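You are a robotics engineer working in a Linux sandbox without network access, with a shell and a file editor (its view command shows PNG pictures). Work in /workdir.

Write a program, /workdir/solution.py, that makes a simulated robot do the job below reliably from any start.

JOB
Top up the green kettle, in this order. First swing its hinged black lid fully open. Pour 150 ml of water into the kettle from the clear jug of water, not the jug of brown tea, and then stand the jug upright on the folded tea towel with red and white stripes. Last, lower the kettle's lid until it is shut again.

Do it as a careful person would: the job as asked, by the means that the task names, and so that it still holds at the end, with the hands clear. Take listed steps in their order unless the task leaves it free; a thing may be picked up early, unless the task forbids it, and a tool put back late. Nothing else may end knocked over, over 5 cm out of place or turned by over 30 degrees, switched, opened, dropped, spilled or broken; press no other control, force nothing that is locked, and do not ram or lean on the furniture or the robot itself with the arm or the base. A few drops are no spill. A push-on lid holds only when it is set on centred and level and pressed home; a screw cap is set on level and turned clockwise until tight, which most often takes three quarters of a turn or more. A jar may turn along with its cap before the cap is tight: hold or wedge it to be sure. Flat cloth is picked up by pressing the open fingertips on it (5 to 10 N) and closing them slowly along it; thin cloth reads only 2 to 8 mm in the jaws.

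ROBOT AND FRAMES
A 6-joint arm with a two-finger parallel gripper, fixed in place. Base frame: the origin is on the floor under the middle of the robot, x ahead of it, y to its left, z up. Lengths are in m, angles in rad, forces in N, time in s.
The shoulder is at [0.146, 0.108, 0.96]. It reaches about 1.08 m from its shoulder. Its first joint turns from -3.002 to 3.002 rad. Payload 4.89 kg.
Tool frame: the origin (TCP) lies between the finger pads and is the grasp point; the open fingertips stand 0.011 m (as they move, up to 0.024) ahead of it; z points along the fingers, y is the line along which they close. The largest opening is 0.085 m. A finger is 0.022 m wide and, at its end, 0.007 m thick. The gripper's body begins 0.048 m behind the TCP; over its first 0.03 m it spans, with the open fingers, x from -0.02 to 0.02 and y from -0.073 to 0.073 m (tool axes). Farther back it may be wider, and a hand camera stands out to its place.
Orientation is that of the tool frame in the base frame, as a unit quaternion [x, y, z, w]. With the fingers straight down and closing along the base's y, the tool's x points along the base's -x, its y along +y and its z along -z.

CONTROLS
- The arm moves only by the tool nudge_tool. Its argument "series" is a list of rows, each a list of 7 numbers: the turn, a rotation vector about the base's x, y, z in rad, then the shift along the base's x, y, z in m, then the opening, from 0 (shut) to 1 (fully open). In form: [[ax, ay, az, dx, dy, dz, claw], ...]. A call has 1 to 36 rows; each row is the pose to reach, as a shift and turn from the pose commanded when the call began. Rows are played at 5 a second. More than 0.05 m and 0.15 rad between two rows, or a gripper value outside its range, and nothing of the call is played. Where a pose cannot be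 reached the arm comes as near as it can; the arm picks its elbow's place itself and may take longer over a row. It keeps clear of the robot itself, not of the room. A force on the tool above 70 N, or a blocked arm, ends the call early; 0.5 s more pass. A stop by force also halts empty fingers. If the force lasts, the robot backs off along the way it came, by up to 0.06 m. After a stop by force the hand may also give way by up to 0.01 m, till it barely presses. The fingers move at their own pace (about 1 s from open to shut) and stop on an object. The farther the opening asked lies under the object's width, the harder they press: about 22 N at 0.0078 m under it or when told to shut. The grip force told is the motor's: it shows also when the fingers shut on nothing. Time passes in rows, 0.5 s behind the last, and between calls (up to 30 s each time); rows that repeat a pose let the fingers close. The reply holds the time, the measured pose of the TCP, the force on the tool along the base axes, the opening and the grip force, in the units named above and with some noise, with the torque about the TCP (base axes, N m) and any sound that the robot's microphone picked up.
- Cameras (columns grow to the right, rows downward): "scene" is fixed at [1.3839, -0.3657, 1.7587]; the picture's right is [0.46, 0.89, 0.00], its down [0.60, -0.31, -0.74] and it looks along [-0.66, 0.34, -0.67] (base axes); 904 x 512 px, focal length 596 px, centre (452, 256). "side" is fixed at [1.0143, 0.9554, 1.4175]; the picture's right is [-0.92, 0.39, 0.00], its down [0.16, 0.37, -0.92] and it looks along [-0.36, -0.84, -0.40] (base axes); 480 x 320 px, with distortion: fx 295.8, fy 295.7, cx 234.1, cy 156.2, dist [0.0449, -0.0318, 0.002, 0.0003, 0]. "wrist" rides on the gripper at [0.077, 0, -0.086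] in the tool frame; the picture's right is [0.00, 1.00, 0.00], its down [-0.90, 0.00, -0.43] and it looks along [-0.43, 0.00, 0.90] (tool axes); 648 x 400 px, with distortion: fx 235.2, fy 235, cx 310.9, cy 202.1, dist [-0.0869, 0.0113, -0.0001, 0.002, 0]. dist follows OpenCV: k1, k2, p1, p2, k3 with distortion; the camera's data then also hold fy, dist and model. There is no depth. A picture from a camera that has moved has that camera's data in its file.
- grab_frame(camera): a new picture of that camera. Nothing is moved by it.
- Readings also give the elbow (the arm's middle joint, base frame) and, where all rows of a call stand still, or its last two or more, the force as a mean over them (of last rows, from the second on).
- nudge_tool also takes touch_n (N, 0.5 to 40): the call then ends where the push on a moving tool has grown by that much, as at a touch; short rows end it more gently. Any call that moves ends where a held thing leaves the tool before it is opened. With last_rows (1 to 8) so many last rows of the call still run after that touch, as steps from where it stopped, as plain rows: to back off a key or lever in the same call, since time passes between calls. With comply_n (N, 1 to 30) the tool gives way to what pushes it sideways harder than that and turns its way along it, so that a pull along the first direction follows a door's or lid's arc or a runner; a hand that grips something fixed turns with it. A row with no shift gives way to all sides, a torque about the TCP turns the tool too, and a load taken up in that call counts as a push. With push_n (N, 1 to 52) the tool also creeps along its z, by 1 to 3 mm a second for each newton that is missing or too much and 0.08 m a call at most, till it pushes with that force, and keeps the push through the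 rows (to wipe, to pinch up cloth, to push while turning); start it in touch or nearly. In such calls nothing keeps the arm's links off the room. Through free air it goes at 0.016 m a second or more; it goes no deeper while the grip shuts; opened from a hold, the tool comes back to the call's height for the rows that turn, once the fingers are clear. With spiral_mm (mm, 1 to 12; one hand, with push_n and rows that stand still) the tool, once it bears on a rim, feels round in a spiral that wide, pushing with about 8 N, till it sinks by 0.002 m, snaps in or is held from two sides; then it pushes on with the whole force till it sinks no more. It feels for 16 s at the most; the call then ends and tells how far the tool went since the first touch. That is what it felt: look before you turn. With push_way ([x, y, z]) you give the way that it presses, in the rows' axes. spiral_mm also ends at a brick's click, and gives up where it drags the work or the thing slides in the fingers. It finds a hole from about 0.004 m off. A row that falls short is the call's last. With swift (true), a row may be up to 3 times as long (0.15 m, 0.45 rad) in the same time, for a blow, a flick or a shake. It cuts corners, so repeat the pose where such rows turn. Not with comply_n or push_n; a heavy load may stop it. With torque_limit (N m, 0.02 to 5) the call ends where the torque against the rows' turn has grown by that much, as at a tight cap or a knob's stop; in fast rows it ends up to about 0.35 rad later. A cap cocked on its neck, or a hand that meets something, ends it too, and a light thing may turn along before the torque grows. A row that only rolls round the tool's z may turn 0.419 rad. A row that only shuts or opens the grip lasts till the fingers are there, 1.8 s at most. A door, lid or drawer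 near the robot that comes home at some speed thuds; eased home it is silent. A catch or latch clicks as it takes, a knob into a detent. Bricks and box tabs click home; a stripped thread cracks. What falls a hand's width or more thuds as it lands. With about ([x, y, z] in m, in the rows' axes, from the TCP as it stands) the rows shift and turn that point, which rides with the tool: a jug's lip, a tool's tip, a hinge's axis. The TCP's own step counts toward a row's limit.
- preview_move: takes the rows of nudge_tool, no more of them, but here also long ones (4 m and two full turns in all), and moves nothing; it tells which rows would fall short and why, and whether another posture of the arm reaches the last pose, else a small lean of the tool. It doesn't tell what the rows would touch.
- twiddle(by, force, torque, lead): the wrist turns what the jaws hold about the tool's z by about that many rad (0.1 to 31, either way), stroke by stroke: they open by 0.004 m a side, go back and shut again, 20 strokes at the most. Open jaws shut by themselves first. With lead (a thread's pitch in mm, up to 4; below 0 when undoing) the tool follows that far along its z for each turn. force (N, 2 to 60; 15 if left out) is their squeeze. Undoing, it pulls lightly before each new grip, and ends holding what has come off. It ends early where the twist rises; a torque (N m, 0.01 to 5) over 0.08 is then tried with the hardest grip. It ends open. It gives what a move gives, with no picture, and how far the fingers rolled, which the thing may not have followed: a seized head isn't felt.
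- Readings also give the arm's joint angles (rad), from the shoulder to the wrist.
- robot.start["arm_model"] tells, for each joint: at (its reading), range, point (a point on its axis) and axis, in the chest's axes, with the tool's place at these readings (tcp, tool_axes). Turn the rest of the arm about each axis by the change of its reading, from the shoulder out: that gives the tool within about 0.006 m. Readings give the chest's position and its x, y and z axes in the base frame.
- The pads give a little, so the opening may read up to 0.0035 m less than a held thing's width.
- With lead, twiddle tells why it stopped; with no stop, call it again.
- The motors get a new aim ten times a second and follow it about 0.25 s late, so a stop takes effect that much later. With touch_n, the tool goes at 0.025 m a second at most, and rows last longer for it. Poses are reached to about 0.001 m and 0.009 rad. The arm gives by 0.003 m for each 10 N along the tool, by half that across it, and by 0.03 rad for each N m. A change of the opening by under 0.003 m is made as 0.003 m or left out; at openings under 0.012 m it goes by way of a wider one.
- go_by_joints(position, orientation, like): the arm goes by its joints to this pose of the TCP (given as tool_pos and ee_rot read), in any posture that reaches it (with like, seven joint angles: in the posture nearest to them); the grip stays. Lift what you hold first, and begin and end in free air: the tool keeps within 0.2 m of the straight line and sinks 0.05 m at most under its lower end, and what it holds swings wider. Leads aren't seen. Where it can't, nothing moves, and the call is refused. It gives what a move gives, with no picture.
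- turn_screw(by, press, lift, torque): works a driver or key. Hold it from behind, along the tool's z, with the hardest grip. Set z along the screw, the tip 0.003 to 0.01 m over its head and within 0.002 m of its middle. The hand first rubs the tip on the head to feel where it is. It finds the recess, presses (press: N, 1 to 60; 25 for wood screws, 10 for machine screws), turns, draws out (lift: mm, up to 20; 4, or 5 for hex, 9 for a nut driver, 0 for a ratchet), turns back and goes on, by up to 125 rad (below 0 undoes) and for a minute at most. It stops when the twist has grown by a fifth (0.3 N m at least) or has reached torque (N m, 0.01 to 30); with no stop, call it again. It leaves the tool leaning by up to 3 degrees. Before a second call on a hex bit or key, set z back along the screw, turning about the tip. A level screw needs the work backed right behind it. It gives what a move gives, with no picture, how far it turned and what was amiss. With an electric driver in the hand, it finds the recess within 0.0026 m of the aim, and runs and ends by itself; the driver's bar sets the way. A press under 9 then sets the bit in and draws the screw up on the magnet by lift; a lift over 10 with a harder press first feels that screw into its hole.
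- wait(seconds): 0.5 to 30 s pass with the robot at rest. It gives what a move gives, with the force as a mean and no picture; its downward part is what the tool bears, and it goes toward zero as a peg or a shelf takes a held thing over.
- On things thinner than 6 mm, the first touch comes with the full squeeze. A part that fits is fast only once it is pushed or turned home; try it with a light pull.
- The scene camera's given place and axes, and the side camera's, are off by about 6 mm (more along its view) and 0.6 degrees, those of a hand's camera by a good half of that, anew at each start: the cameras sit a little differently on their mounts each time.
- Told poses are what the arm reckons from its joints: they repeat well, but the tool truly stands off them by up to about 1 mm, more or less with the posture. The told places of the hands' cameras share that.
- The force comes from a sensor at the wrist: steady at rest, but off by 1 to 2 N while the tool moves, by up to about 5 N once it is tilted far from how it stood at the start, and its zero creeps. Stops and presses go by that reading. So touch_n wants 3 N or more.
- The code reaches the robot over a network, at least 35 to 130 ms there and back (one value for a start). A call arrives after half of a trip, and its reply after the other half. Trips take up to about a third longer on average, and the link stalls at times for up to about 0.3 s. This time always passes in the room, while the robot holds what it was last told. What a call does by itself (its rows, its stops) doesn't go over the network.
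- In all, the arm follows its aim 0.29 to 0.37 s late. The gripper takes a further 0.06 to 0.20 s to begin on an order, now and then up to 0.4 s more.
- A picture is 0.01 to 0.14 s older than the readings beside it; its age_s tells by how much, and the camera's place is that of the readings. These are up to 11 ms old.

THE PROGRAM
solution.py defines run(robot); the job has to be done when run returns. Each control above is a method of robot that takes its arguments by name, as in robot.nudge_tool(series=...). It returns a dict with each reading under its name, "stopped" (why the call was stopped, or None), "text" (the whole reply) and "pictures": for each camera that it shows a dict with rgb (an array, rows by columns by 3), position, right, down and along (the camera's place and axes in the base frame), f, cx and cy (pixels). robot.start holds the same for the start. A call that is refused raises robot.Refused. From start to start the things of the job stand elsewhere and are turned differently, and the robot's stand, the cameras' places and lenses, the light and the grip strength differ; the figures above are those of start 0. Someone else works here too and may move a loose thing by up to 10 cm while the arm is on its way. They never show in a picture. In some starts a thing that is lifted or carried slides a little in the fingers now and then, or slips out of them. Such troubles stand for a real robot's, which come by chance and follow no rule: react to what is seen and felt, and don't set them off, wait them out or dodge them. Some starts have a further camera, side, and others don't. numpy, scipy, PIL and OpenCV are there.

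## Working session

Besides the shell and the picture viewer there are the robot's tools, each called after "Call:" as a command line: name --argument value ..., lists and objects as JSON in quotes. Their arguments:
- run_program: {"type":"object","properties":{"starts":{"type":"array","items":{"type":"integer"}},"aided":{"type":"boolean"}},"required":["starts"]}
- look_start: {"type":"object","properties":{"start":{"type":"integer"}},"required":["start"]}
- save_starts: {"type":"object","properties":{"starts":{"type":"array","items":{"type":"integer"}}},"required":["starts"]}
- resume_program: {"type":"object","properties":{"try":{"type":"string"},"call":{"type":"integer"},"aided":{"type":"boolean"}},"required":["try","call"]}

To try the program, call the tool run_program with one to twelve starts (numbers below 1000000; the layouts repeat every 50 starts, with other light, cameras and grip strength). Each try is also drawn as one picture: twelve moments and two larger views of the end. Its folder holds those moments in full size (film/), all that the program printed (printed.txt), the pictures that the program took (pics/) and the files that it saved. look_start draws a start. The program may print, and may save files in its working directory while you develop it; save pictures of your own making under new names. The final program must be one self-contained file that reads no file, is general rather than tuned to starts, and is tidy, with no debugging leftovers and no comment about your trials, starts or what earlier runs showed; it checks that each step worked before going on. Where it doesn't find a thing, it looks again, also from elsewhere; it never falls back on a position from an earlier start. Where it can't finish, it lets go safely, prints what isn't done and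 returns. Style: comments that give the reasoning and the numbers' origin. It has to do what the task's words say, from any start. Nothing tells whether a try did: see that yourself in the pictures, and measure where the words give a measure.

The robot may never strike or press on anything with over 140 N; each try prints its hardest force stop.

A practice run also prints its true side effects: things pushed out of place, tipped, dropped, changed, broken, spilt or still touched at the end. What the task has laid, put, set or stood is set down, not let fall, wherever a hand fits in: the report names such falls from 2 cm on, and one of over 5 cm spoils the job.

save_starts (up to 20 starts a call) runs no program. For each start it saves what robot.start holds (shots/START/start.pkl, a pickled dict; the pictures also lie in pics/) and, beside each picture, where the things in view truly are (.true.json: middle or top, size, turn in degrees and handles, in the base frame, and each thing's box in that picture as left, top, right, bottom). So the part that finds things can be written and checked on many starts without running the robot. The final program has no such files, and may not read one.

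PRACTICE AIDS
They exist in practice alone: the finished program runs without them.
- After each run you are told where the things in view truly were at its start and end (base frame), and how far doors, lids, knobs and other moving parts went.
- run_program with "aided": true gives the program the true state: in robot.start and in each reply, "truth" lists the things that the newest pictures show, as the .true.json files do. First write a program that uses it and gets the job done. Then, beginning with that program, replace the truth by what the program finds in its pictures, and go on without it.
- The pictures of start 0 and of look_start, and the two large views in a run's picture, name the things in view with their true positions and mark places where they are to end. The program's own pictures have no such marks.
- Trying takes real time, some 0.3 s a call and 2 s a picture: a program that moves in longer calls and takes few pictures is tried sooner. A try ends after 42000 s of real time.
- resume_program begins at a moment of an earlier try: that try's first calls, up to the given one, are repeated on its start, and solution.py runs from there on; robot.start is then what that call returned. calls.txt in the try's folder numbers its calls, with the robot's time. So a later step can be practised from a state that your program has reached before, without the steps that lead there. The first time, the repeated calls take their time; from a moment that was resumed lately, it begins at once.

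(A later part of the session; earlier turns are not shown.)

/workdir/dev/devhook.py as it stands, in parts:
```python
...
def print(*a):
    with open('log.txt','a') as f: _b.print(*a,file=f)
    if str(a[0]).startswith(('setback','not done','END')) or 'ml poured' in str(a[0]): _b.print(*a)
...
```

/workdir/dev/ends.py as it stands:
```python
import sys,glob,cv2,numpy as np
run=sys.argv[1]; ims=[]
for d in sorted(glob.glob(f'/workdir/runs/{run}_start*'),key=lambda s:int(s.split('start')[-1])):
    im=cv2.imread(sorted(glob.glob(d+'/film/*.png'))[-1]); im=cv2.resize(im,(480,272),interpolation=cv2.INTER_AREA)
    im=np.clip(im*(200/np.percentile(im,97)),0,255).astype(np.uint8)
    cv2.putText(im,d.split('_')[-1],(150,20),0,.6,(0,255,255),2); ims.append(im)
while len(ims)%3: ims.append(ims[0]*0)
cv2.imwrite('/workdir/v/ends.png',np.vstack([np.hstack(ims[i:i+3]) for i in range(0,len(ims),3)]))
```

```bash
cd /workdir && ls dev | tr '\n' ' '; echo; ls runs/044_start212577 runs/044_start212577/film; ls runs/044_start212577/pics | tr '\n' ' '; echo; ls shots | head -60 | tr '\n' ' '; f=$(ls shots/27/pics/*.true.json 2>/dev/null | head -1); echo $f; python - <<'E'
import json,glob
for f in sorted(glob.glob('shots/*/pics/*scene*.true.json'))[:50]:
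    d=json.load(open(f))
    items = d if isinstance(d,list) else d.get('things',d)
    for t in (items if isinstance(items,list) else items.values()):
        if 'towel' in str(t.get('name','')): print(f,t)
E
```

```text
a.txt amt.py audit.py audit2.py ba.pkl ba.py base.py c1.py c2.py cap2.py devhook.py e1.py e10.py e11.py e12.py e13.py e2.py e3.py e4.py e5.py e6.py e7.py e8.py e9.py ed.py ends.py ev.sh f1.py f2.py f3.py faults.py faults2.py faults3.py faults4.py find2.py h1.py h2.py j2.pkl kk.py ld.py m1.py mc.py mc0.txt mc1.txt mc2.py mc3.py mcs.sh pl1.py pl2.py pl3.py pl4.py pl5.py s1.py s2.py s40.py s40b.py s40c.py s40d.py score2.py show2.py t1.py t2.py t3.py t4.py t5.py trace.py tv.py u1.py u2.py w1.py w2.py w3.py wk.py wl.pkl x_catch.py x_weigh.py 
runs/044_start212577:
calls.txt
film
film.png
pics
printed.txt
solution.py

runs/044_start212577/film:
00_0s.png
01_19s.png
02_35s.png
03_55s.png
04_69s.png
05_82s.png
06_115s.png
07_132s.png
08_157s.png
09_185s.png
10_224s.png
11_246s.png
000_scene.json 000_scene.png 000_side.json 000_side.png 000_wrist.json 000_wrist.png 003_wrist.json 003_wrist.png 007_wrist.json 007_wrist.png 008_scene.json 008_scene.png 009_side.json 009_side.png 013_wrist.json 013_wrist.png 016_wrist.json 016_wrist.png 017_scene.json 017_scene.png 018_side.json 018_side.png 021_wrist.json 021_wrist.png 024_wrist.json 024_wrist.png 025_scene.json 025_scene.png 026_side.json 026_side.png 030_wrist.json 030_wrist.png 033_wrist.json 033_wrist.png 034_scene.json 034_scene.png 035_side.json 035_side.png 039_wrist.json 039_wrist.png 042_wrist.json 042_wrist.png 052_wrist.json 052_wrist.png 053_scene.json 053_scene.png 054_side.json 054_side.png 059_wrist.json 059_wrist.png 061_wrist.json 061_wrist.png 062_scene.json 062_scene.png 063_side.json 063_side.png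 066_wrist.json 066_wrist.png 069_wrist.json 069_wrist.png 070_scene.json 070_scene.png 071_side.json 071_side.png 075_wrist.json 075_wrist.png 077_wrist.json 077_wrist.png 078_scene.json 078_scene.png 079_side.json 079_side.png 082_wrist.json 082_wrist.png 088_wrist.json 088_wrist.png 092_wrist.json 092_wrist.png 094_wrist.json 094_wrist.png 098_wrist.json 098_wrist.png 099_scene.json 099_scene.png 100_side.json 100_side.png 102_wrist.json 102_wrist.png 105_wrist.json 105_wrist.png 109_wrist.json 109_wrist.png 110_wrist.json 110_wrist.png 111_scene.json 111_scene.png 112_side.json 112_side.png 114_wrist.json 114_wrist.png 115_wrist.json 115_wrist.png 116_scene.json 116_scene.png 117_side.json 117_side.png 119_wrist.json 119_wrist.png 121_wrist.json 121_wrist.png 125_wrist.json 125_wrist.png 126_wrist.json 126_wrist.png 127_scene.json 127_scene.png 128_side.json 128_side.png 130_wrist.json 130_wrist.png 131_scene.json 131_scene.png 132_side.json 132_side.png 141_wrist.json 141_wrist.png 145_wrist.json 145_wrist.png 148_wrist.json 148_wrist.png 149_scene.json 149_scene.png 150_side.json 150_side.png 153_wrist.json 153_wrist.png 155_wrist.json 155_wrist.png 156_scene.json 156_scene.png 157_side.json 157_side.png 160_wrist.json 160_wrist.png 163_wrist.json 163_wrist.png 164_scene.json 164_scene.png 165_side.json 165_side.png 168_wrist.json 168_wrist.png 171_wrist.json 171_wrist.png 182_wrist.json 182_wrist.png 183_scene.json 183_scene.png 184_side.json 184_side.png 188_wrist.json 188_wrist.png 190_wrist.json 190_wrist.png 191_scene.json 191_scene.png 192_side.json 192_side.png 195_wrist.json 195_wrist.png 197_wrist.json 197_wrist.png 198_scene.json 198_scene.png 199_side.json 199_side.png 
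0 1 10 11 12 13 14 15 16 17 18 19 2 20 21 22 23 24 25 26 27 28 29 3 30 31 32 33 34 35 36 37 38 39 4 40 41 42 43 44 45 46 47 48 49 5 6 7 8 9 shots/27/pics/000_scene.true.json
shots/0/pics/000_scene.true.json {'name': 'folded tea towel', 'centre': [0.814, 0.425, 0.878], 'size': [0.158, 0.164, 0.017], 'yaw': 149.0, 'tilt': 0, 'foot_top_z': [0.869, 0.887], 'box': [623, 268, 716, 328]}
shots/1/pics/000_scene.true.json {'name': 'folded tea towel', 'centre': [0.734, 0.257, 0.878], 'size': [0.158, 0.164, 0.017], 'yaw': -14.0, 'tilt': 0, 'foot_top_z': [0.869, 0.887], 'box': [528, 177, 627, 254]}
shots/10/pics/000_scene.true.json {'name': 'folded tea towel', 'centre': [0.762, 0.214, 0.878], 'size': [0.158, 0.164, 0.017], 'yaw': -48.0, 'tilt': 0, 'foot_top_z': [0.869, 0.887], 'box': [537, 346, 648, 453]}
shots/11/pics/000_scene.true.json {'name': 'folded tea towel', 'centre': [0.767, 0.526, 0.878], 'size': [0.158, 0.164, 0.017], 'yaw': -16.0, 'tilt': 0, 'foot_top_z': [0.869, 0.887], 'box': [458, 400, 570, 504]}
shots/12/pics/000_scene.true.json {'name': 'folded tea towel', 'centre': [0.784, 0.31, 0.878], 'size': [0.158, 0.164, 0.017], 'yaw': 51.0, 'tilt': 0, 'foot_top_z': [0.869, 0.887], 'box': [436, 426, 533, 512]}
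shots/13/pics/000_scene.true.json {'name': 'folded tea towel', 'centre': [0.714, 0.323, 0.878], 'size': [0.158, 0.164, 0.017], 'yaw': -71.0, 'tilt': 0, 'foot_top_z': [0.869, 0.887], 'box': [441, 413, 557, 512]}
shots/14/pics/000_scene.true.json {'name': 'folded tea towel', 'centre': [0.745, 0.276, 0.878], 'size': [0.158, 0.164, 0.017], 'yaw': 110.0, 'tilt': 0, 'foot_top_z': [0.869, 0.887], 'box': [468, 410, 579, 512]}
shots/15/pics/000_scene.true.json {'name': 'folded tea towel', 'centre': [0.751, 0.357, 0.878], 'size': [0.158, 0.164, 0.017], 'yaw': 76.0, 'tilt': 0, 'foot_top_z': [0.869, 0.887], 'box': [541, 188, 628, 252]}
shots/16/pics/000_scene.true.json {'name': 'folded tea towel', 'centre': [0.878, 0.263, 0.878], 'size': [0.158, 0.164, 0.017], 'yaw': 71.0, 'tilt': 0, 'foot_top_z': [0.869, 0.887], 'box': [409, 396, 524, 512]}
shots/17/pics/000_scene.true.json {'name': 'folded tea towel', 'centre': [0.756, 0.47, 0.878], 'size': [0.158, 0.164, 0.017], 'yaw': -156.0, 'tilt': 0, 'foot_top_z': [0.869, 0.887], 'box': [314, 365, 394, 450]}
shots/18/pics/000_scene.true.json {'name': 'folded tea towel', 'centre': [0.805, 0.413, 0.878], 'size': [0.158, 0.164, 0.017], 'yaw': 64.0, 'tilt': 0, 'foot_top_z': [0.869, 0.887], 'box': [358, 404, 457, 489]}
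shots/19/pics/000_scene.true.json {'name': 'folded tea towel', 'centre': [0.785, 0.285, 0.878], 'size': [0.158, 0.164, 0.017], 'yaw': 13.0, 'tilt': 0, 'foot_top_z': [0.869, 0.887], 'box': [374, 373, 470, 471]}
shots/2/pics/000_scene.true.json {'name': 'folded tea towel', 'centre': [0.891, 0.365, 0.878], 'size': [0.158, 0.164, 0.017], 'yaw': 19.0, 'tilt': 0, 'foot_top_z': [0.869, 0.887], 'box': [419, 400, 532, 512]}
shots/20/pics/000_scene.true.json {'name': 'folded tea towel', 'centre': [0.849, 0.358, 0.878], 'size': [0.158, 0.164, 0.017], 'yaw': 56.0, 'tilt': 0, 'foot_top_z': [0.869, 0.887], 'box': [379, 173, 473, 241]}
shots/21/pics/000_scene.true.json {'name': 'folded tea towel', 'centre': [0.735, 0.425, 0.878], 'size': [0.158, 0.164, 0.017], 'yaw': -153.0, 'tilt': 0, 'foot_top_z': [0.869, 0.887], 'box': [589, 171, 655, 223]}
shots/22/pics/000_scene.true.json {'name': 'folded tea towel', 'centre': [0.903, 0.365, 0.878], 'size': [0.158, 0.164, 0.017], 'yaw': 147.0, 'tilt': 0, 'foot_top_z': [0.869, 0.887], 'box': [526, 385, 648, 500]}
shots/23/pics/000_scene.true.json {'name': 'folded tea towel', 'centre': [0.7, 0.292, 0.878], 'size': [0.158, 0.164, 0.017], 'yaw': -129.0, 'tilt': 0, 'foot_top_z': [0.869, 0.887], 'box': [453, 419, 549, 511]}
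shots/24/pics/000_scene.true.json {'name': 'folded tea towel', 'centre': [0.822, 0.137, 0.878], 'size': [0.158, 0.164, 0.017], 'yaw': 91.0, 'tilt': 0, 'foot_top_z': [0.869, 0.887], 'box': [519, 186, 607, 262]}
shots/25/pics/000_scene.true.json {'name': 'folded tea towel', 'centre': [0.825, 0.516, 0.878], 'size': [0.158, 0.164, 0.017], 'yaw': -37.0, 'tilt': 0, 'foot_top_z': [0.869, 0.887], 'box': [506, 412, 603, 509]}
shots/26/pics/000_scene.true.json {'name': 'folded tea towel', 'centre': [0.801, 0.363, 0.878], 'size': [0.158, 0.164, 0.017], 'yaw': -149.0, 'tilt': 0, 'foot_top_z': [0.869, 0.887], 'box': [393, 383, 494, 488]}
shots/27/pics/000_scene.true.json {'name': 'folded tea towel', 'centre': [0.826, 0.56, 0.878], 'size': [0.158, 0.164, 0.017], 'yaw': 92.0, 'tilt': 0, 'foot_top_z': [0.869, 0.887], 'box': [571, 396, 653, 489]}
shots/28/pics/000_scene.true.json {'name': 'folded tea towel', 'centre': [0.858, 0.3, 0.878], 'size': [0.158, 0.164, 0.017], 'yaw': -139.0, 'tilt': 0, 'foot_top_z': [0.869, 0.887], 'box': [397, 399, 499, 500]}
shots/29/pics/000_scene.true.json {'name': 'folded tea towel', 'centre': [0.741, 0.548, 0.878], 'size': [0.158, 0.164, 0.017], 'yaw': 146.0, 'tilt': 0, 'foot_top_z': [0.869, 0.887], 'box': [471, 160, 554, 218]}
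shots/3/pics/000_scene.true.json {'name': 'folded tea towel', 'centre': [0.759, 0.546, 0.878], 'size': [0.158, 0.164, 0.017], 'yaw': 39.0, 'tilt': 0, 'foot_top_z': [0.869, 0.887], 'box': [527, 137, 595, 189]}
shots/30/pics/000_scene.true.json {'name': 'folded tea towel', 'centre': [0.793, 0.474, 0.878], 'size': [0.158, 0.164, 0.017], 'yaw': 137.0, 'tilt': 0, 'foot_top_z': [0.869, 0.887], 'box': [622, 187, 695, 252]}
shots/31/pics/000_scene.true.json {'name': 'folded tea towel', 'centre': [0.762, 0.353, 0.878], 'size': [0.158, 0.164, 0.017], 'yaw': 173.0, 'tilt': 0, 'foot_top_z': [0.869, 0.887], 'box': [408, 391, 506, 492]}
shots/32/pics/000_scene.true.json {'name': 'folded tea towel', 'centre': [0.865, 0.14, 0.878], 'size': [0.158, 0.164, 0.017], 'yaw': -175.0, 'tilt': 0, 'foot_top_z': [0.869, 0.887], 'box': [550, 275, 644, 359]}
shots/33/pics/000_scene.true.json {'name': 'folded tea towel', 'centre': [0.708, 0.226, 0.878], 'size': [0.158, 0.164, 0.017], 'yaw': 45.0, 'tilt': 0, 'foot_top_z': [0.869, 0.887], 'box': [542, 312, 642, 410]}
shots/34/pics/000_scene.true.json {'name': 'folded tea towel', 'centre': [0.742, 0.469, 0.878], 'size': [0.158, 0.164, 0.017], 'yaw': 101.0, 'tilt': 0, 'foot_top_z': [0.869, 0.887], 'box': [608, 179, 692, 252]}
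shots/35/pics/000_scene.true.json {'name': 'folded tea towel', 'centre': [0.815, 0.519, 0.878], 'size': [0.158, 0.164, 0.017], 'yaw': 171.0, 'tilt': 0, 'foot_top_z': [0.869, 0.887], 'box': [471, 400, 580, 511]}
shots/36/pics/000_scene.true.json {'name': 'folded tea towel', 'centre': [0.686, 0.273, 0.878], 'size': [0.158, 0.164, 0.017], 'yaw': -147.0, 'tilt': 0, 'foot_top_z': [0.869, 0.887], 'box': [513, 416, 610, 509]}
shots/37/pics/000_scene.true.json {'name': 'folded tea towel', 'centre': [0.752, 0.407, 0.878], 'size': [0.158, 0.164, 0.017], 'yaw': 155.0, 'tilt': 0, 'foot_top_z': [0.869, 0.887], 'box': [535, 391, 645, 502]}
shots/38/pics/000_scene.true.json {'name': 'folded tea towel', 'centre': [0.805, 0.319, 0.878], 'size': [0.158, 0.164, 0.017], 'yaw': 112.0, 'tilt': 0, 'foot_top_z': [0.869, 0.887], 'box': [555, 397, 665, 481]}
shots/39/pics/000_scene.true.json {'name': 'folded tea towel', 'centre': [0.748, 0.429, 0.878], 'size': [0.158, 0.164, 0.017], 'yaw': -110.0, 'tilt': 0, 'foot_top_z': [0.869, 0.887], 'box': [590, 167, 666, 223]}
shots/4/pics/000_scene.true.json {'name': 'folded tea towel', 'centre': [0.807, 0.449, 0.878], 'size': [0.158, 0.164, 0.017], 'yaw': 147.0, 'tilt': 0, 'foot_top_z': [0.869, 0.887], 'box': [308, 355, 417, 452]}
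shots/40/pics/000_scene.true.json {'name': 'folded tea towel', 'centre': [0.839, 0.31, 0.878], 'size': [0.158, 0.164, 0.017], 'yaw': 162.0, 'tilt': 0, 'foot_top_z': [0.869, 0.887], 'box': [557, 242, 642, 304]}
shots/41/pics/000_scene.true.json {'name': 'folded tea towel', 'centre': [0.69, 0.39, 0.878], 'size': [0.158, 0.164, 0.017], 'yaw': -115.0, 'tilt': 0, 'foot_top_z': [0.869, 0.887], 'box': [335, 373, 438, 468]}
shots/42/pics/000_scene.true.json {'name': 'folded tea towel', 'centre': [0.842, 0.348, 0.878], 'size': [0.158, 0.164, 0.017], 'yaw': -116.0, 'tilt': 0, 'foot_top_z': [0.869, 0.887], 'box': [379, 397, 462, 476]}
shots/43/pics/000_scene.true.json {'name': 'folded tea towel', 'centre': [0.869, 0.267, 0.878], 'size': [0.158, 0.164, 0.017], 'yaw': 9.0, 'tilt': 0, 'foot_top_z': [0.869, 0.887], 'box': [338, 204, 452, 277]}
shots/44/pics/000_scene.true.json {'name': 'folded tea towel', 'centre': [0.74, 0.318, 0.878], 'size': [0.158, 0.164, 0.017], 'yaw': 113.0, 'tilt': 0, 'foot_top_z': [0.869, 0.887], 'box': [374, 369, 463, 462]}
shots/45/pics/000_scene.true.json {'name': 'folded tea towel', 'centre': [0.749, 0.365, 0.878], 'size': [0.158, 0.164, 0.017], 'yaw': -4.0, 'tilt': 0, 'foot_top_z': [0.869, 0.887], 'box': [424, 398, 520, 498]}
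shots/46/pics/000_scene.true.json {'name': 'folded tea towel', 'centre': [0.729, 0.37, 0.878], 'size': [0.158, 0.164, 0.017], 'yaw': -34.0, 'tilt': 0, 'foot_top_z': [0.869, 0.887], 'box': [528, 158, 624, 233]}
shots/47/pics/000_scene.true.json {'name': 'folded tea towel', 'centre': [0.726, 0.368, 0.878], 'size': [0.158, 0.164, 0.017], 'yaw': -131.0, 'tilt': 0, 'foot_top_z': [0.869, 0.887], 'box': [347, 365, 445, 462]}
shots/48/pics/000_scene.true.json {'name': 'folded tea towel', 'centre': [0.917, 0.293, 0.878], 'size': [0.158, 0.164, 0.017], 'yaw': 91.0, 'tilt': 0, 'foot_top_z': [0.869, 0.887], 'box': [513, 378, 624, 490]}
shots/49/pics/000_scene.true.json {'name': 'folded tea towel', 'centre': [0.844, 0.327, 0.878], 'size': [0.158, 0.164, 0.017], 'yaw': -40.0, 'tilt': 0, 'foot_top_z': [0.869, 0.887], 'box': [624, 293, 736, 362]}
shots/5/pics/000_scene.true.json {'name': 'folded tea towel', 'centre': [0.823, 0.486, 0.878], 'size': [0.158, 0.164, 0.017], 'yaw': 170.0, 'tilt': 0, 'foot_top_z': [0.869, 0.887], 'box': [410, 400, 489, 479]}
shots/6/pics/000_scene.true.json {'name': 'folded tea towel', 'centre': [0.778, 0.439, 0.878], 'size': [0.158, 0.164, 0.017], 'yaw': -114.0, 'tilt': 0, 'foot_top_z': [0.869, 0.887], 'box': [534, 137, 610, 197]}
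shots/7/pics/000_scene.true.json {'name': 'folded tea towel', 'centre': [0.854, 0.3, 0.878], 'size': [0.158, 0.164, 0.017], 'yaw': -160.0, 'tilt': 0, 'foot_top_z': [0.869, 0.887], 'box': [505, 396, 610, 493]}
shots/8/pics/000_scene.true.json {'name': 'folded tea towel', 'centre': [0.731, 0.275, 0.878], 'size': [0.158, 0.164, 0.017], 'yaw': 31.0, 'tilt': 0, 'foot_top_z': [0.869, 0.887], 'box': [624, 227, 712, 310]}
shots/9/pics/000_scene.true.json {'name': 'folded tea towel', 'centre': [0.764, 0.472, 0.878], 'size': [0.158, 0.164, 0.017], 'yaw': -148.0, 'tilt': 0, 'foot_top_z': [0.869, 0.887], 'box': [663, 250, 778, 354]}
```

View /workdir/v/ends.png

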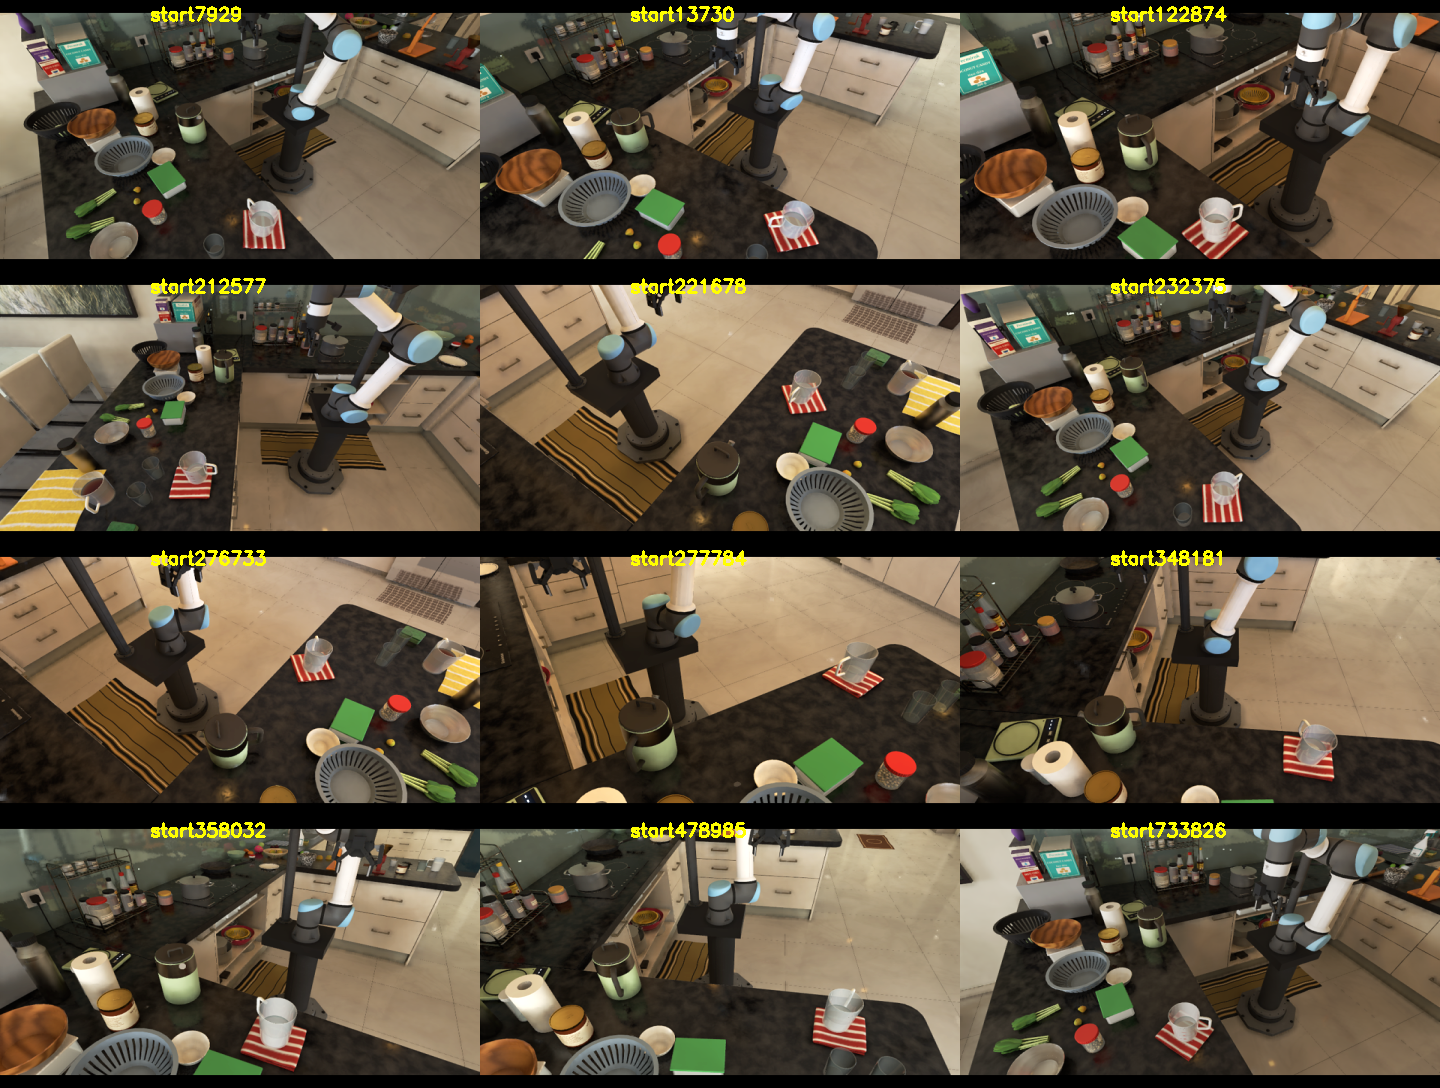

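```bash
cd /workdir && python - <<'E'
import cv2, numpy as np, json
ims=[cv2.imread(f'runs/044_start212577/pics/{n}_wrist.png') for n in ('130','141','145')]
ims.append(cv2.resize(cv2.imread('runs/044_start212577/pics/198_scene.png'),(648,400)))
cv2.imwrite('v/a.png',np.vstack([np.hstack(ims[:2]),np.hstack(ims[2:])]))
d=json.load(open('shots/27/pics/000_scene.true.json'))
for t in d if isinstance(d,list) else d['things']:
    if 'jug' in t['name']: print(t)
E
```

```text
{'name': 'water jug', 'centre': [0.805, 0.073, 0.935], 'size': [0.146, 0.099, 0.13], 'yaw': -138.0, 'tilt': 0, 'foot_top_z': [0.87, 1.0], 'box': [391, 309, 437, 379]}
```

View /workdir/v/a.png

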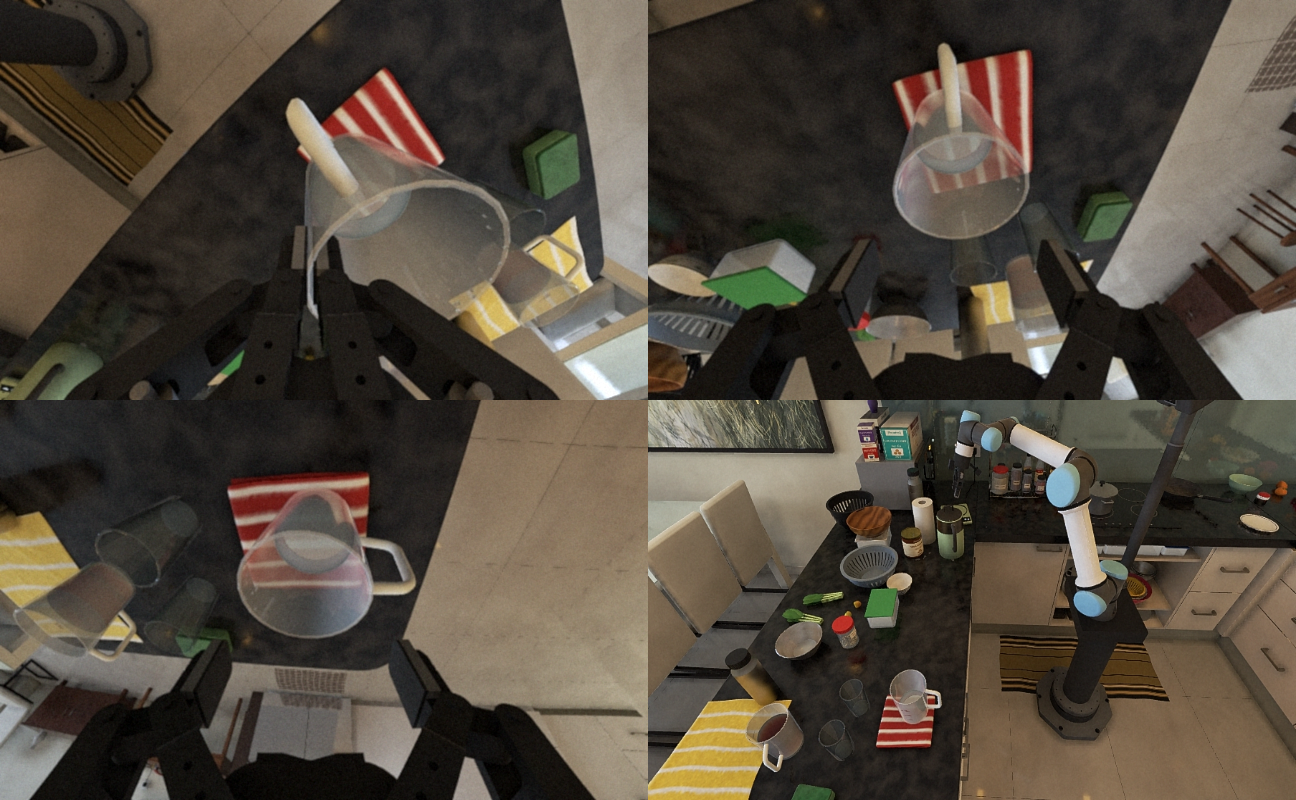

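Call:
run_program --starts '[518886,330887,888488,340539,302640,327591,632892,494543,40344,596795,684796,276947]'

```text
start 518886: the program ran to its end; ended at 226 s after 172 calls; force stops 0; side effects: none; picture: runs/045_start518886/film.png
truly, at the start (base frame, m): kettle lid middle [0.715, -0.278, 1.071], turned to -0.0 degrees (shut 0.0, open 95.0); water jug middle [0.763, -0.085, 0.935], turned 58.0 degrees; kettle middle [0.706, -0.304, 0.967], turned -109.0 degrees; folded tea towel middle [0.686, 0.273, 0.878], turned -147.0 degrees
truly, at the end (base frame, m): kettle lid middle [0.715, -0.28, 1.071], turned to -0.0 degrees (shut 0.0, open 95.0); water jug middle [0.674, 0.293, 0.952], turned 123.0 degrees; kettle middle [0.706, -0.306, 0.967], turned -109.0 degrees; folded tea towel middle [0.686, 0.273, 0.878], turned -147.0 degrees
truly, parts that move: kettle lid turns from 0 (shut) to 95 (open) degrees: -0 at the start, -0 to 95 on the way, -0 at the end; kettle eighty five degree key slides from 0 (shut) to 3 (open) mm: -0 at the start, -0 to -0 on the way, -0 at the end; kettle hundred degree key slides from 0 (shut) to 3 (open) mm: -0 at the start, -0 to -0 on the way, -0 at the end; kettle forty five degree key slides from 0 (shut) to 3 (open) mm: -0 at the start, -0 to -0 on the way, -0 at the end
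done: opening the kettle's lid
144 ml poured
done: pouring 150 ml
done: standing the jug on the towel
done: shutting the lid

start 330887: the program ran to its end; ended at 281 s after 227 calls; force stops 0; side effects: none; picture: runs/045_start330887/film.png
truly, at the start (base frame, m): kettle lid middle [0.702, -0.288, 1.071], turned to -0.0 degrees (shut 0.0, open 95.0); water jug middle [0.733, -0.052, 0.935], turned -116.0 degrees; kettle middle [0.729, -0.288, 0.967], turned 1.0 degrees; folded tea towel middle [0.752, 0.407, 0.878], turned 155.0 degrees
truly, at the end (base frame, m): kettle lid middle [0.702, -0.289, 1.071], turned to -0.0 degrees (shut 0.0, open 95.0); water jug middle [0.741, 0.386, 0.952], turned -121.0 degrees; kettle middle [0.729, -0.288, 0.967], turned 3.0 degrees; folded tea towel middle [0.752, 0.407, 0.878], turned 155.0 degrees
truly, parts that move: kettle lid turns from 0 (shut) to 95 (open) degrees: -0 at the start, -0 to 95 on the way, -0 at the end; kettle hundred degree key slides from 0 (shut) to 3 (open) mm: -0 at the start, -0 to -0 on the way, -0 at the end; kettle eighty five degree key slides from 0 (shut) to 3 (open) mm: -0 at the start, -0 to -0 on the way, -0 at the end; kettle forty five degree key slides from 0 (shut) to 3 (open) mm: -0 at the start, -0 to -0 on the way, -0 at the end; peninsula top drawer slides from 0 (shut) to 450 (open) mm: 0 at the start, 0 to 0 on the way, 0 at the end
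done: opening the kettle's lid
142 ml poured
done: pouring 150 ml
done: standing the jug on the towel
done: shutting the lid

start 888488: the program ran to its end; ended at 238 s after 153 calls; force stops 0; side effects: none; picture: runs/045_start888488/film.png
truly, at the start (base frame, m): kettle lid middle [0.767, -0.373, 1.071], turned to -0.0 degrees (shut 0.0, open 95.0); water jug middle [0.76, 0.115, 0.935], turned -47.0 degrees; kettle middle [0.741, -0.367, 0.967], turned 168.0 degrees; folded tea towel middle [0.805, 0.319, 0.878], turned 112.0 degrees
truly, at the end (base frame, m): kettle lid middle [0.766, -0.373, 1.071], turned to -0.0 degrees (shut 0.0, open 95.0); water jug middle [0.799, 0.339, 0.952], turned 110.0 degrees; kettle middle [0.74, -0.367, 0.967], turned 167.0 degrees; folded tea towel middle [0.805, 0.319, 0.878], turned 112.0 degrees
truly, parts that move: kettle lid turns from 0 (shut) to 95 (open) degrees: -0 at the start, -0 to 95 on the way, -0 at the end; kettle hundred degree key slides from 0 (shut) to 3 (open) mm: -0 at the start, -0 to -0 on the way, -0 at the end; kettle eighty five degree key slides from 0 (shut) to 3 (open) mm: -0 at the start, -0 to -0 on the way, -0 at the end; kettle forty five degree key slides from 0 (shut) to 3 (open) mm: -0 at the start, -0 to -0 on the way, -0 at the end
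done: opening the kettle's lid
152 ml poured
done: pouring 150 ml
done: standing the jug on the towel
done: shutting the lid

start 340539: the program ran to its end; ended at 234 s after 162 calls; force stops 0; side effects: none; picture: runs/045_start340539/film.png
truly, at the start (base frame, m): kettle lid middle [0.701, -0.282, 1.071], turned to -0.0 degrees (shut 0.0, open 95.0); water jug middle [0.659, -0.045, 0.935], turned 91.0 degrees; kettle middle [0.69, -0.307, 0.967], turned -115.0 degrees; folded tea towel middle [0.748, 0.429, 0.878], turned -110.0 degrees
truly, at the end (base frame, m): kettle lid middle [0.701, -0.285, 1.071], turned to 0.0 degrees (shut 0.0, open 95.0); water jug middle [0.724, 0.412, 0.952], turned -164.0 degrees; kettle middle [0.689, -0.309, 0.967], turned -115.0 degrees; folded tea towel middle [0.748, 0.43, 0.878], turned -110.0 degrees
truly, parts that move: kettle lid turns from 0 (shut) to 95 (open) degrees: -0 at the start, -0 to 95 on the way, 0 at the end; kettle hundred degree key slides from 0 (shut) to 3 (open) mm: -0 at the start, -0 to -0 on the way, -0 at the end; kettle eighty five degree key slides from 0 (shut) to 3 (open) mm: -0 at the start, -0 to -0 on the way, -0 at the end; kettle forty five degree key slides from 0 (shut) to 3 (open) mm: -0 at the start, -0 to -0 on the way, -0 at the end; peninsula top drawer slides from 0 (shut) to 450 (open) mm: 0 at the start, 0 to 0 on the way, 0 at the end
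done: opening the kettle's lid
143 ml poured
done: pouring 150 ml
done: standing the jug on the towel
done: shutting the lid

start 302640: the program ran to its end; ended at 227 s after 160 calls; force stops 0; side effects: none; picture: runs/045_start302640/film.png
truly, at the start (base frame, m): kettle lid middle [0.827, -0.352, 1.071], turned to -0.0 degrees (shut 0.0, open 95.0); water jug middle [0.783, 0.058, 0.935], turned -156.0 degrees; kettle middle [0.8, -0.351, 0.967], turned 177.0 degrees; folded tea towel middle [0.839, 0.31, 0.878], turned 162.0 degrees
truly, at the end (base frame, m): kettle lid middle [0.826, -0.353, 1.071], turned to -0.0 degrees (shut 0.0, open 95.0); water jug middle [0.859, 0.303, 0.952], turned -10.0 degrees; kettle middle [0.799, -0.352, 0.967], turned 177.0 degrees; folded tea towel middle [0.839, 0.31, 0.878], turned 162.0 degrees
truly, parts that move: kettle lid turns from 0 (shut) to 95 (open) degrees: -0 at the start, -0 to 95 on the way, -0 at the end; kettle hundred degree key slides from 0 (shut) to 3 (open) mm: -0 at the start, -0 to -0 on the way, -0 at the end; kettle eighty five degree key slides from 0 (shut) to 3 (open) mm: -0 at the start, -0 to -0 on the way, -0 at the end; kettle forty five degree key slides from 0 (shut) to 3 (open) mm: -0 at the start, -0 to -0 on the way, -0 at the end
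done: opening the kettle's lid
150 ml poured
done: pouring 150 ml
done: standing the jug on the towel
done: shutting the lid

start 327591: the program ran to its end; ended at 295 s after 232 calls; force stops 0; side effects: none; picture: runs/045_start327591/film.png
truly, at the start (base frame, m): kettle lid middle [0.687, -0.248, 1.071], turned to -0.0 degrees (shut 0.0, open 95.0); water jug middle [0.732, 0.0, 0.935], turned -170.0 degrees; kettle middle [0.712, -0.237, 0.967], turned 24.0 degrees; folded tea towel middle [0.69, 0.39, 0.878], turned -115.0 degrees
truly, at the end (base frame, m): kettle lid middle [0.687, -0.25, 1.071], turned to -0.0 degrees (shut 0.0, open 95.0); water jug middle [0.682, 0.369, 0.952], turned -114.0 degrees; kettle middle [0.711, -0.237, 0.967], turned 28.0 degrees; folded tea towel middle [0.69, 0.39, 0.878], turned -115.0 degrees
truly, parts that move: kettle lid turns from 0 (shut) to 95 (open) degrees: -0 at the start, -0 to 95 on the way, -0 at the end; kettle hundred degree key slides from 0 (shut) to 3 (open) mm: -0 at the start, -0 to -0 on the way, -0 at the end; kettle eighty five degree key slides from 0 (shut) to 3 (open) mm: -0 at the start, -0 to -0 on the way, -0 at the end; kettle forty five degree key slides from 0 (shut) to 3 (open) mm: -0 at the start, -0 to -0 on the way, -0 at the end; peninsula top drawer slides from 0 (shut) to 450 (open) mm: 0 at the start, 0 to 0 on the way, 0 at the end
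done: opening the kettle's lid
144 ml poured
done: pouring 150 ml
done: standing the jug on the towel
done: shutting the lid

start 632892: the program ran to its end; ended at 222 s after 163 calls; force stops 0; side effects: none; picture: runs/045_start632892/film.png
truly, at the start (base frame, m): kettle lid middle [0.703, -0.148, 1.071], turned to -0.0 degrees (shut 0.0, open 95.0); water jug middle [0.762, 0.086, 0.935], turned -157.0 degrees; kettle middle [0.676, -0.153, 0.967], turned -169.0 degrees; folded tea towel middle [0.842, 0.348, 0.878], turned -116.0 degrees
truly, at the end (base frame, m): kettle lid middle [0.703, -0.148, 1.071], turned to -0.0 degrees (shut 0.0, open 95.0); water jug middle [0.83, 0.335, 0.952], turned -138.0 degrees; kettle middle [0.676, -0.154, 0.967], turned -169.0 degrees; folded tea towel middle [0.842, 0.348, 0.878], turned -116.0 degrees
truly, parts that move: kettle lid turns from 0 (shut) to 95 (open) degrees: -0 at the start, -0 to 95 on the way, -0 at the end; kettle hundred degree key slides from 0 (shut) to 3 (open) mm: -0 at the start, -0 to -0 on the way, -0 at the end; kettle eighty five degree key slides from 0 (shut) to 3 (open) mm: -0 at the start, -0 to -0 on the way, -0 at the end; kettle forty five degree key slides from 0 (shut) to 3 (open) mm: -0 at the start, -0 to -0 on the way, -0 at the end; peninsula top drawer slides from 0 (shut) to 450 (open) mm: 0 at the start, 0 to 0 on the way, 0 at the end
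done: opening the kettle's lid
149 ml poured
done: pouring 150 ml
done: standing the jug on the towel
done: shutting the lid

start 494543: the program ran to its end; ended at 235 s after 184 calls; force stops 0; side effects: none; picture: runs/045_start494543/film.png
truly, at the start (base frame, m): kettle lid middle [0.727, -0.281, 1.071], turned to -0.0 degrees (shut 0.0, open 95.0); water jug middle [0.815, -0.045, 0.935], turned 165.0 degrees; kettle middle [0.724, -0.308, 0.967], turned -97.0 degrees; folded tea towel middle [0.869, 0.267, 0.878], turned 9.0 degrees
truly, at the end (base frame, m): kettle lid middle [0.727, -0.282, 1.071], turned to -0.0 degrees (shut 0.0, open 95.0); water jug middle [0.853, 0.246, 0.952], turned -126.0 degrees; kettle middle [0.724, -0.309, 0.967], turned -96.0 degrees; folded tea towel middle [0.87, 0.267, 0.878], turned 9.0 degrees
truly, parts that move: kettle lid turns from 0 (shut) to 95 (open) degrees: -0 at the start, -0 to 95 on the way, -0 at the end; kettle hundred degree key slides from 0 (shut) to 3 (open) mm: -0 at the start, -0 to -0 on the way, -0 at the end; kettle eighty five degree key slides from 0 (shut) to 3 (open) mm: -0 at the start, -0 to -0 on the way, -0 at the end; kettle forty five degree key slides from 0 (shut) to 3 (open) mm: -0 at the start, -0 to -0 on the way, -0 at the end
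done: opening the kettle's lid
151 ml poured
done: pouring 150 ml
done: standing the jug on the towel
done: shutting the lid

start 40344: the program ran to its end; ended at 238 s after 166 calls; force stops 0; side effects: none; picture: runs/045_start40344/film.png
truly, at the start (base frame, m): kettle lid middle [0.731, -0.417, 1.071], turned to -0.0 degrees (shut 0.0, open 95.0); water jug middle [0.768, 0.041, 0.935], turned 74.0 degrees; kettle middle [0.727, -0.39, 0.967], turned 99.0 degrees; folded tea towel middle [0.74, 0.318, 0.878], turned 113.0 degrees
truly, at the end (base frame, m): kettle lid middle [0.732, -0.417, 1.071], turned to -0.0 degrees (shut 0.0, open 95.0); water jug middle [0.718, 0.314, 0.952], turned -179.0 degrees; kettle middle [0.727, -0.39, 0.967], turned 99.0 degrees; folded tea towel middle [0.74, 0.318, 0.878], turned 113.0 degrees
truly, parts that move: kettle lid turns from 0 (shut) to 95 (open) degrees: -0 at the start, -0 to 95 on the way, -0 at the end; kettle hundred degree key slides from 0 (shut) to 3 (open) mm: -0 at the start, -0 to -0 on the way, -0 at the end; kettle eighty five degree key slides from 0 (shut) to 3 (open) mm: -0 at the start, -0 to -0 on the way, -0 at the end; kettle forty five degree key slides from 0 (shut) to 3 (open) mm: -0 at the start, -0 to -0 on the way, -0 at the end
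done: opening the kettle's lid
156 ml poured
done: pouring 150 ml
done: standing the jug on the towel
done: shutting the lid

start 596795: the program ran to its end; ended at 273 s after 198 calls; force stops 0; side effects: none; picture: runs/045_start596795/film.png
truly, at the start (base frame, m): kettle lid middle [0.735, -0.408, 1.071], turned to -0.0 degrees (shut 0.0, open 95.0); water jug middle [0.783, -0.012, 0.935], turned 108.0 degrees; kettle middle [0.73, -0.435, 0.967], turned -101.0 degrees; folded tea towel middle [0.749, 0.365, 0.878], turned -4.0 degrees
truly, at the end (base frame, m): kettle lid middle [0.735, -0.408, 1.071], turned to -0.0 degrees (shut 0.0, open 95.0); water jug middle [0.773, 0.35, 0.952], turned -16.0 degrees; kettle middle [0.73, -0.434, 0.967], turned -101.0 degrees; folded tea towel middle [0.749, 0.365, 0.878], turned -4.0 degrees
truly, parts that move: kettle lid turns from 0 (shut) to 95 (open) degrees: -0 at the start, -0 to 95 on the way, -0 at the end; kettle hundred degree key slides from 0 (shut) to 3 (open) mm: -0 at the start, -0 to -0 on the way, -0 at the end; kettle eighty five degree key slides from 0 (shut) to 3 (open) mm: -0 at the start, -0 to -0 on the way, -0 at the end; kettle forty five degree key slides from 0 (shut) to 3 (open) mm: -0 at the start, -0 to -0 on the way, -0 at the end; peninsula top drawer slides from 0 (shut) to 450 (open) mm: 0 at the start, 0 to 0 on the way, 0 at the end
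done: opening the kettle's lid
146 ml poured
done: pouring 150 ml
done: standing the jug on the towel
done: shutting the lid

start 684796: the program ran to its end; ended at 314 s after 231 calls; force stops 0; side effects: none; picture: runs/045_start684796/film.png
truly, at the start (base frame, m): kettle lid middle [0.74, -0.162, 1.071], turned to -0.0 degrees (shut 0.0, open 95.0); water jug middle [0.734, 0.054, 0.935], turned 84.0 degrees; kettle middle [0.767, -0.159, 0.967], turned 7.0 degrees; folded tea towel middle [0.729, 0.37, 0.878], turned -34.0 degrees
truly, at the end (base frame, m): kettle lid middle [0.739, -0.163, 1.071], turned to -0.0 degrees (shut 0.0, open 95.0); water jug middle [0.707, 0.362, 0.952], turned -166.0 degrees; kettle middle [0.766, -0.158, 0.967], turned 9.0 degrees; folded tea towel middle [0.729, 0.37, 0.878], turned -34.0 degrees
truly, parts that move: kettle lid turns from 0 (shut) to 95 (open) degrees: -0 at the start, -0 to 95 on the way, -0 at the end; kettle hundred degree key slides from 0 (shut) to 3 (open) mm: -0 at the start, -0 to -0 on the way, -0 at the end; kettle eighty five degree key slides from 0 (shut) to 3 (open) mm: -0 at the start, -0 to -0 on the way, -0 at the end; kettle forty five degree key slides from 0 (shut) to 3 (open) mm: -0 at the start, -0 to -0 on the way, -0 at the end; peninsula top drawer slides from 0 (shut) to 450 (open) mm: 0 at the start, 0 to 0 on the way, 0 at the end
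done: opening the kettle's lid
148 ml poured
done: pouring 150 ml
done: standing the jug on the towel
done: shutting the lid

start 276947: the program ran to its end; ended at 219 s after 171 calls; force stops 0; side effects: none; picture: runs/045_start276947/film.png
truly, at the start (base frame, m): kettle lid middle [0.659, -0.3, 1.071], turned to -0.0 degrees (shut 0.0, open 95.0); water jug middle [0.669, 0.03, 0.935], turned -75.0 degrees; kettle middle [0.678, -0.281, 0.967], turned 44.0 degrees; folded tea towel middle [0.726, 0.368, 0.878], turned -131.0 degrees
truly, at the end (base frame, m): kettle lid middle [0.66, -0.299, 1.071], turned to -0.0 degrees (shut 0.0, open 95.0); water jug middle [0.712, 0.348, 0.952], turned -127.0 degrees; kettle middle [0.679, -0.28, 0.967], turned 45.0 degrees; folded tea towel middle [0.726, 0.368, 0.878], turned -131.0 degrees
truly, parts that move: kettle lid turns from 0 (shut) to 95 (open) degrees: -0 at the start, -0 to 95 on the way, -0 at the end; kettle hundred degree key slides from 0 (shut) to 3 (open) mm: -0 at the start, -0 to -0 on the way, -0 at the end; kettle eighty five degree key slides from 0 (shut) to 3 (open) mm: -0 at the start, -0 to -0 on the way, -0 at the end; kettle forty five degree key slides from 0 (shut) to 3 (open) mm: -0 at the start, -0 to -0 on the way, -0 at the end
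done: opening the kettle's lid
144 ml poured
done: pouring 150 ml
done: standing the jug on the towel
done: shutting the lid
```

Call:
run_program --starts '[243748,437249]'

```text
start 243748: the program ran to its end; ended at 256 s after 204 calls; force stops 0; side effects: none; picture: runs/046_start243748/film.png
truly, at the start (base frame, m): kettle lid middle [0.79, -0.272, 1.071], turned to -0.0 degrees (shut 0.0, open 95.0); water jug middle [0.782, 0.055, 0.935], turned -153.0 degrees; kettle middle [0.799, -0.247, 0.967], turned 69.0 degrees; folded tea towel middle [0.917, 0.293, 0.878], turned 91.0 degrees
truly, at the end (base frame, m): kettle lid middle [0.791, -0.269, 1.071], turned to -0.0 degrees (shut 0.0, open 95.0); water jug middle [0.884, 0.299, 0.952], turned 140.0 degrees; kettle middle [0.8, -0.243, 0.967], turned 70.0 degrees; folded tea towel middle [0.918, 0.293, 0.878], turned 91.0 degrees
truly, parts that move: kettle lid turns from 0 (shut) to 95 (open) degrees: -0 at the start, -0 to 95 on the way, -0 at the end; kettle hundred degree key slides from 0 (shut) to 3 (open) mm: -0 at the start, -0 to -0 on the way, -0 at the end; kettle eighty five degree key slides from 0 (shut) to 3 (open) mm: -0 at the start, -0 to -0 on the way, -0 at the end; kettle forty five degree key slides from 0 (shut) to 3 (open) mm: -0 at the start, -0 to -0 on the way, -0 at the end
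done: opening the kettle's lid
143 ml poured
done: pouring 150 ml
done: standing the jug on the towel
done: shutting the lid

start 437249: the program ran to its end; ended at 231 s after 172 calls; force stops 0; side effects: none; picture: runs/046_start437249/film.png
truly, at the start (base frame, m): kettle lid middle [0.796, -0.315, 1.071], turned to -0.0 degrees (shut 0.0, open 95.0); water jug middle [0.854, 0.006, 0.935], turned -65.0 degrees; kettle middle [0.803, -0.289, 0.967], turned 74.0 degrees; folded tea towel middle [0.844, 0.327, 0.878], turned -40.0 degrees
truly, at the end (base frame, m): kettle lid middle [0.795, -0.315, 1.071], turned to -0.0 degrees (shut 0.0, open 95.0); water jug middle [0.837, 0.305, 0.952], turned -113.0 degrees; kettle middle [0.803, -0.289, 0.967], turned 74.0 degrees; folded tea towel middle [0.844, 0.327, 0.878], turned -40.0 degrees
truly, parts that move: kettle lid turns from 0 (shut) to 95 (open) degrees: -0 at the start, -0 to 95 on the way, -0 at the end; kettle eighty five degree key slides from 0 (shut) to 3 (open) mm: -0 at the start, -0 to -0 on the way, -0 at the end; kettle forty five degree key slides from 0 (shut) to 3 (open) mm: -0 at the start, -0 to -0 on the way, -0 at the end; kettle hundred degree key slides from 0 (shut) to 3 (open) mm: -0 at the start, -0 to -0 on the way, -0 at the end
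done: opening the kettle's lid
151 ml poured
done: pouring 150 ml
done: standing the jug on the towel
done: shutting the lid
```

```bash
cd /workdir && python dev/ends.py 046 && cp v/ends.png v/ends46.png; python dev/ends.py 045 && cd dev && (timeout 500 python audit2.py 045 2>&1 | tail -30; timeout 70 python audit2.py 046 2>&1 | tail -5)
```

```text
40344  [336. 334.] [190. 194.] diff 143 156 086:88%52/0°331 090:82%52/0°329 094:79%52/0°329 097:92%51/1° 101:82%51/2°181 102:81%51/2°186 106:76%52/1°172 107:77%52/1°174 111:70%52/1°174 113:70%50/2°175 117:85%51/3°177
276947  [396. 397.] [245. 256.] diff 146 144 102:84%52/0°393 106:92%53/1°393 110:81%52/1°391 113:92%52/1° 117:85%52/1°248 118:84%52/1°249 122:81%51/1°241
302640  [466. 461.] [312. 310.] diff 152 150 090:83%42/0°457 094:74%42/0°455 098:85%40/1°457 100:80%39/1° 104:81%39/1°307 105:81%39/1°308 109:70%38/1°65
327591  [356. 356.] [ 48. 204.] diff 309 144 172:90%52/0°352 174:87%52/0°352 178:80%52/0°351 180:78%52/0° 184:74%50/1°207 185:74%50/1°209 189:85%50/1°201
330887  [360. 358.] [218. 220.] diff 140 142 132:91%52/0°353 136:90%47/0°355 140:92%45/1°352 142:94%45/0° 146:92%45/0°212 147:92%45/0°211 151:88%45/1°210
340539  [414. 413.] [260. 273.] diff 147 143 094:80%49/0°407 097:83%50/0°407 101:80%50/0°408 103:82%50/0° 108:82%48/1°265 109:81%48/1°265 113:81%47/1°261
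494543  [384. 385.] [229. 234.] diff 153 151 098:84%51/0°380 102:81%46/0°380 106:80%46/0°380 109:76%46/0° 113:84%43/2°245 114:82%43/2°244 118:83%41/2°245 120:83%41/2°245 124:85%41/2°244 126:81%41/2° 130:83%41/2°229 131:84%41/2°230 135:85%40/2°233
518886  [443. 444.] [303. 303.] diff 140 144 101:71%47/2°436 104:81%46/1°435 108:68%46/1°434 110:78%46/1° 116:81%46/1°296 117:82%46/1°296 121:80%45/1°292
596795  [397. 392.] [244. 249.] diff 148 146 122:89%53/0°389 126:93%53/0°385 130:91%51/0°386 132:86%50/1° 136:92%49/2°250 137:88%49/2°250 141:88%49/2°251 143:89%49/2°250 147:88%49/2°252 149:91%49/2° 153:89%49/2°243 154:89%49/2°241 158:87%29/3°239
632892  [465. 462.] [318. 316.] diff 146 149 098:83%43/0°458 102:88%43/1°456 106:89%43/1°456 108:84%43/1° 112:87%43/1°310 113:86%43/1°309 117:80%43/1°304
684796  [372. 373.] [217. 229.] diff 150 148 125:88%52/0°367 127:91%52/1°365 131:84%51/1°366 134:79%52/1° 138:83%51/1°231 139:84%51/1°231 143:82%51/1°232 144:82%51/1°232 148:86%51/1°231 150:83%52/1° 154:83%51/1°219 155:82%51/1°219 159:82%52/1°219
888488  [460. 454.] [302. 298.] diff 158 152 089:90%44/0°450 093:92%44/0°447 095:89%44/0° 099:93%44/0°298 102:90%44/0°290
243748  [418. 419.] [284. 277.] diff 138 143 131:84%48/0°614 134:86%48/1°412 138:71%48/1°413 140:79%48/1° 144:71%48/1°277 145:69%48/1°274 149:69%47/1°272 151:66%47/1°274!! 155:83%48/1°269
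437249  [461. 459.] [316. 315.] diff 145 151 092:95%42/0°456 096:96%42/1°456 100:83%42/1°453 103:90%41/1° 107:80%40/1°315 108:80%40/1°316 112:88%40/1°318 114:94%39/1° 118:88%39/1°305 119:87%39/1°307 123:92%39/1°306
```

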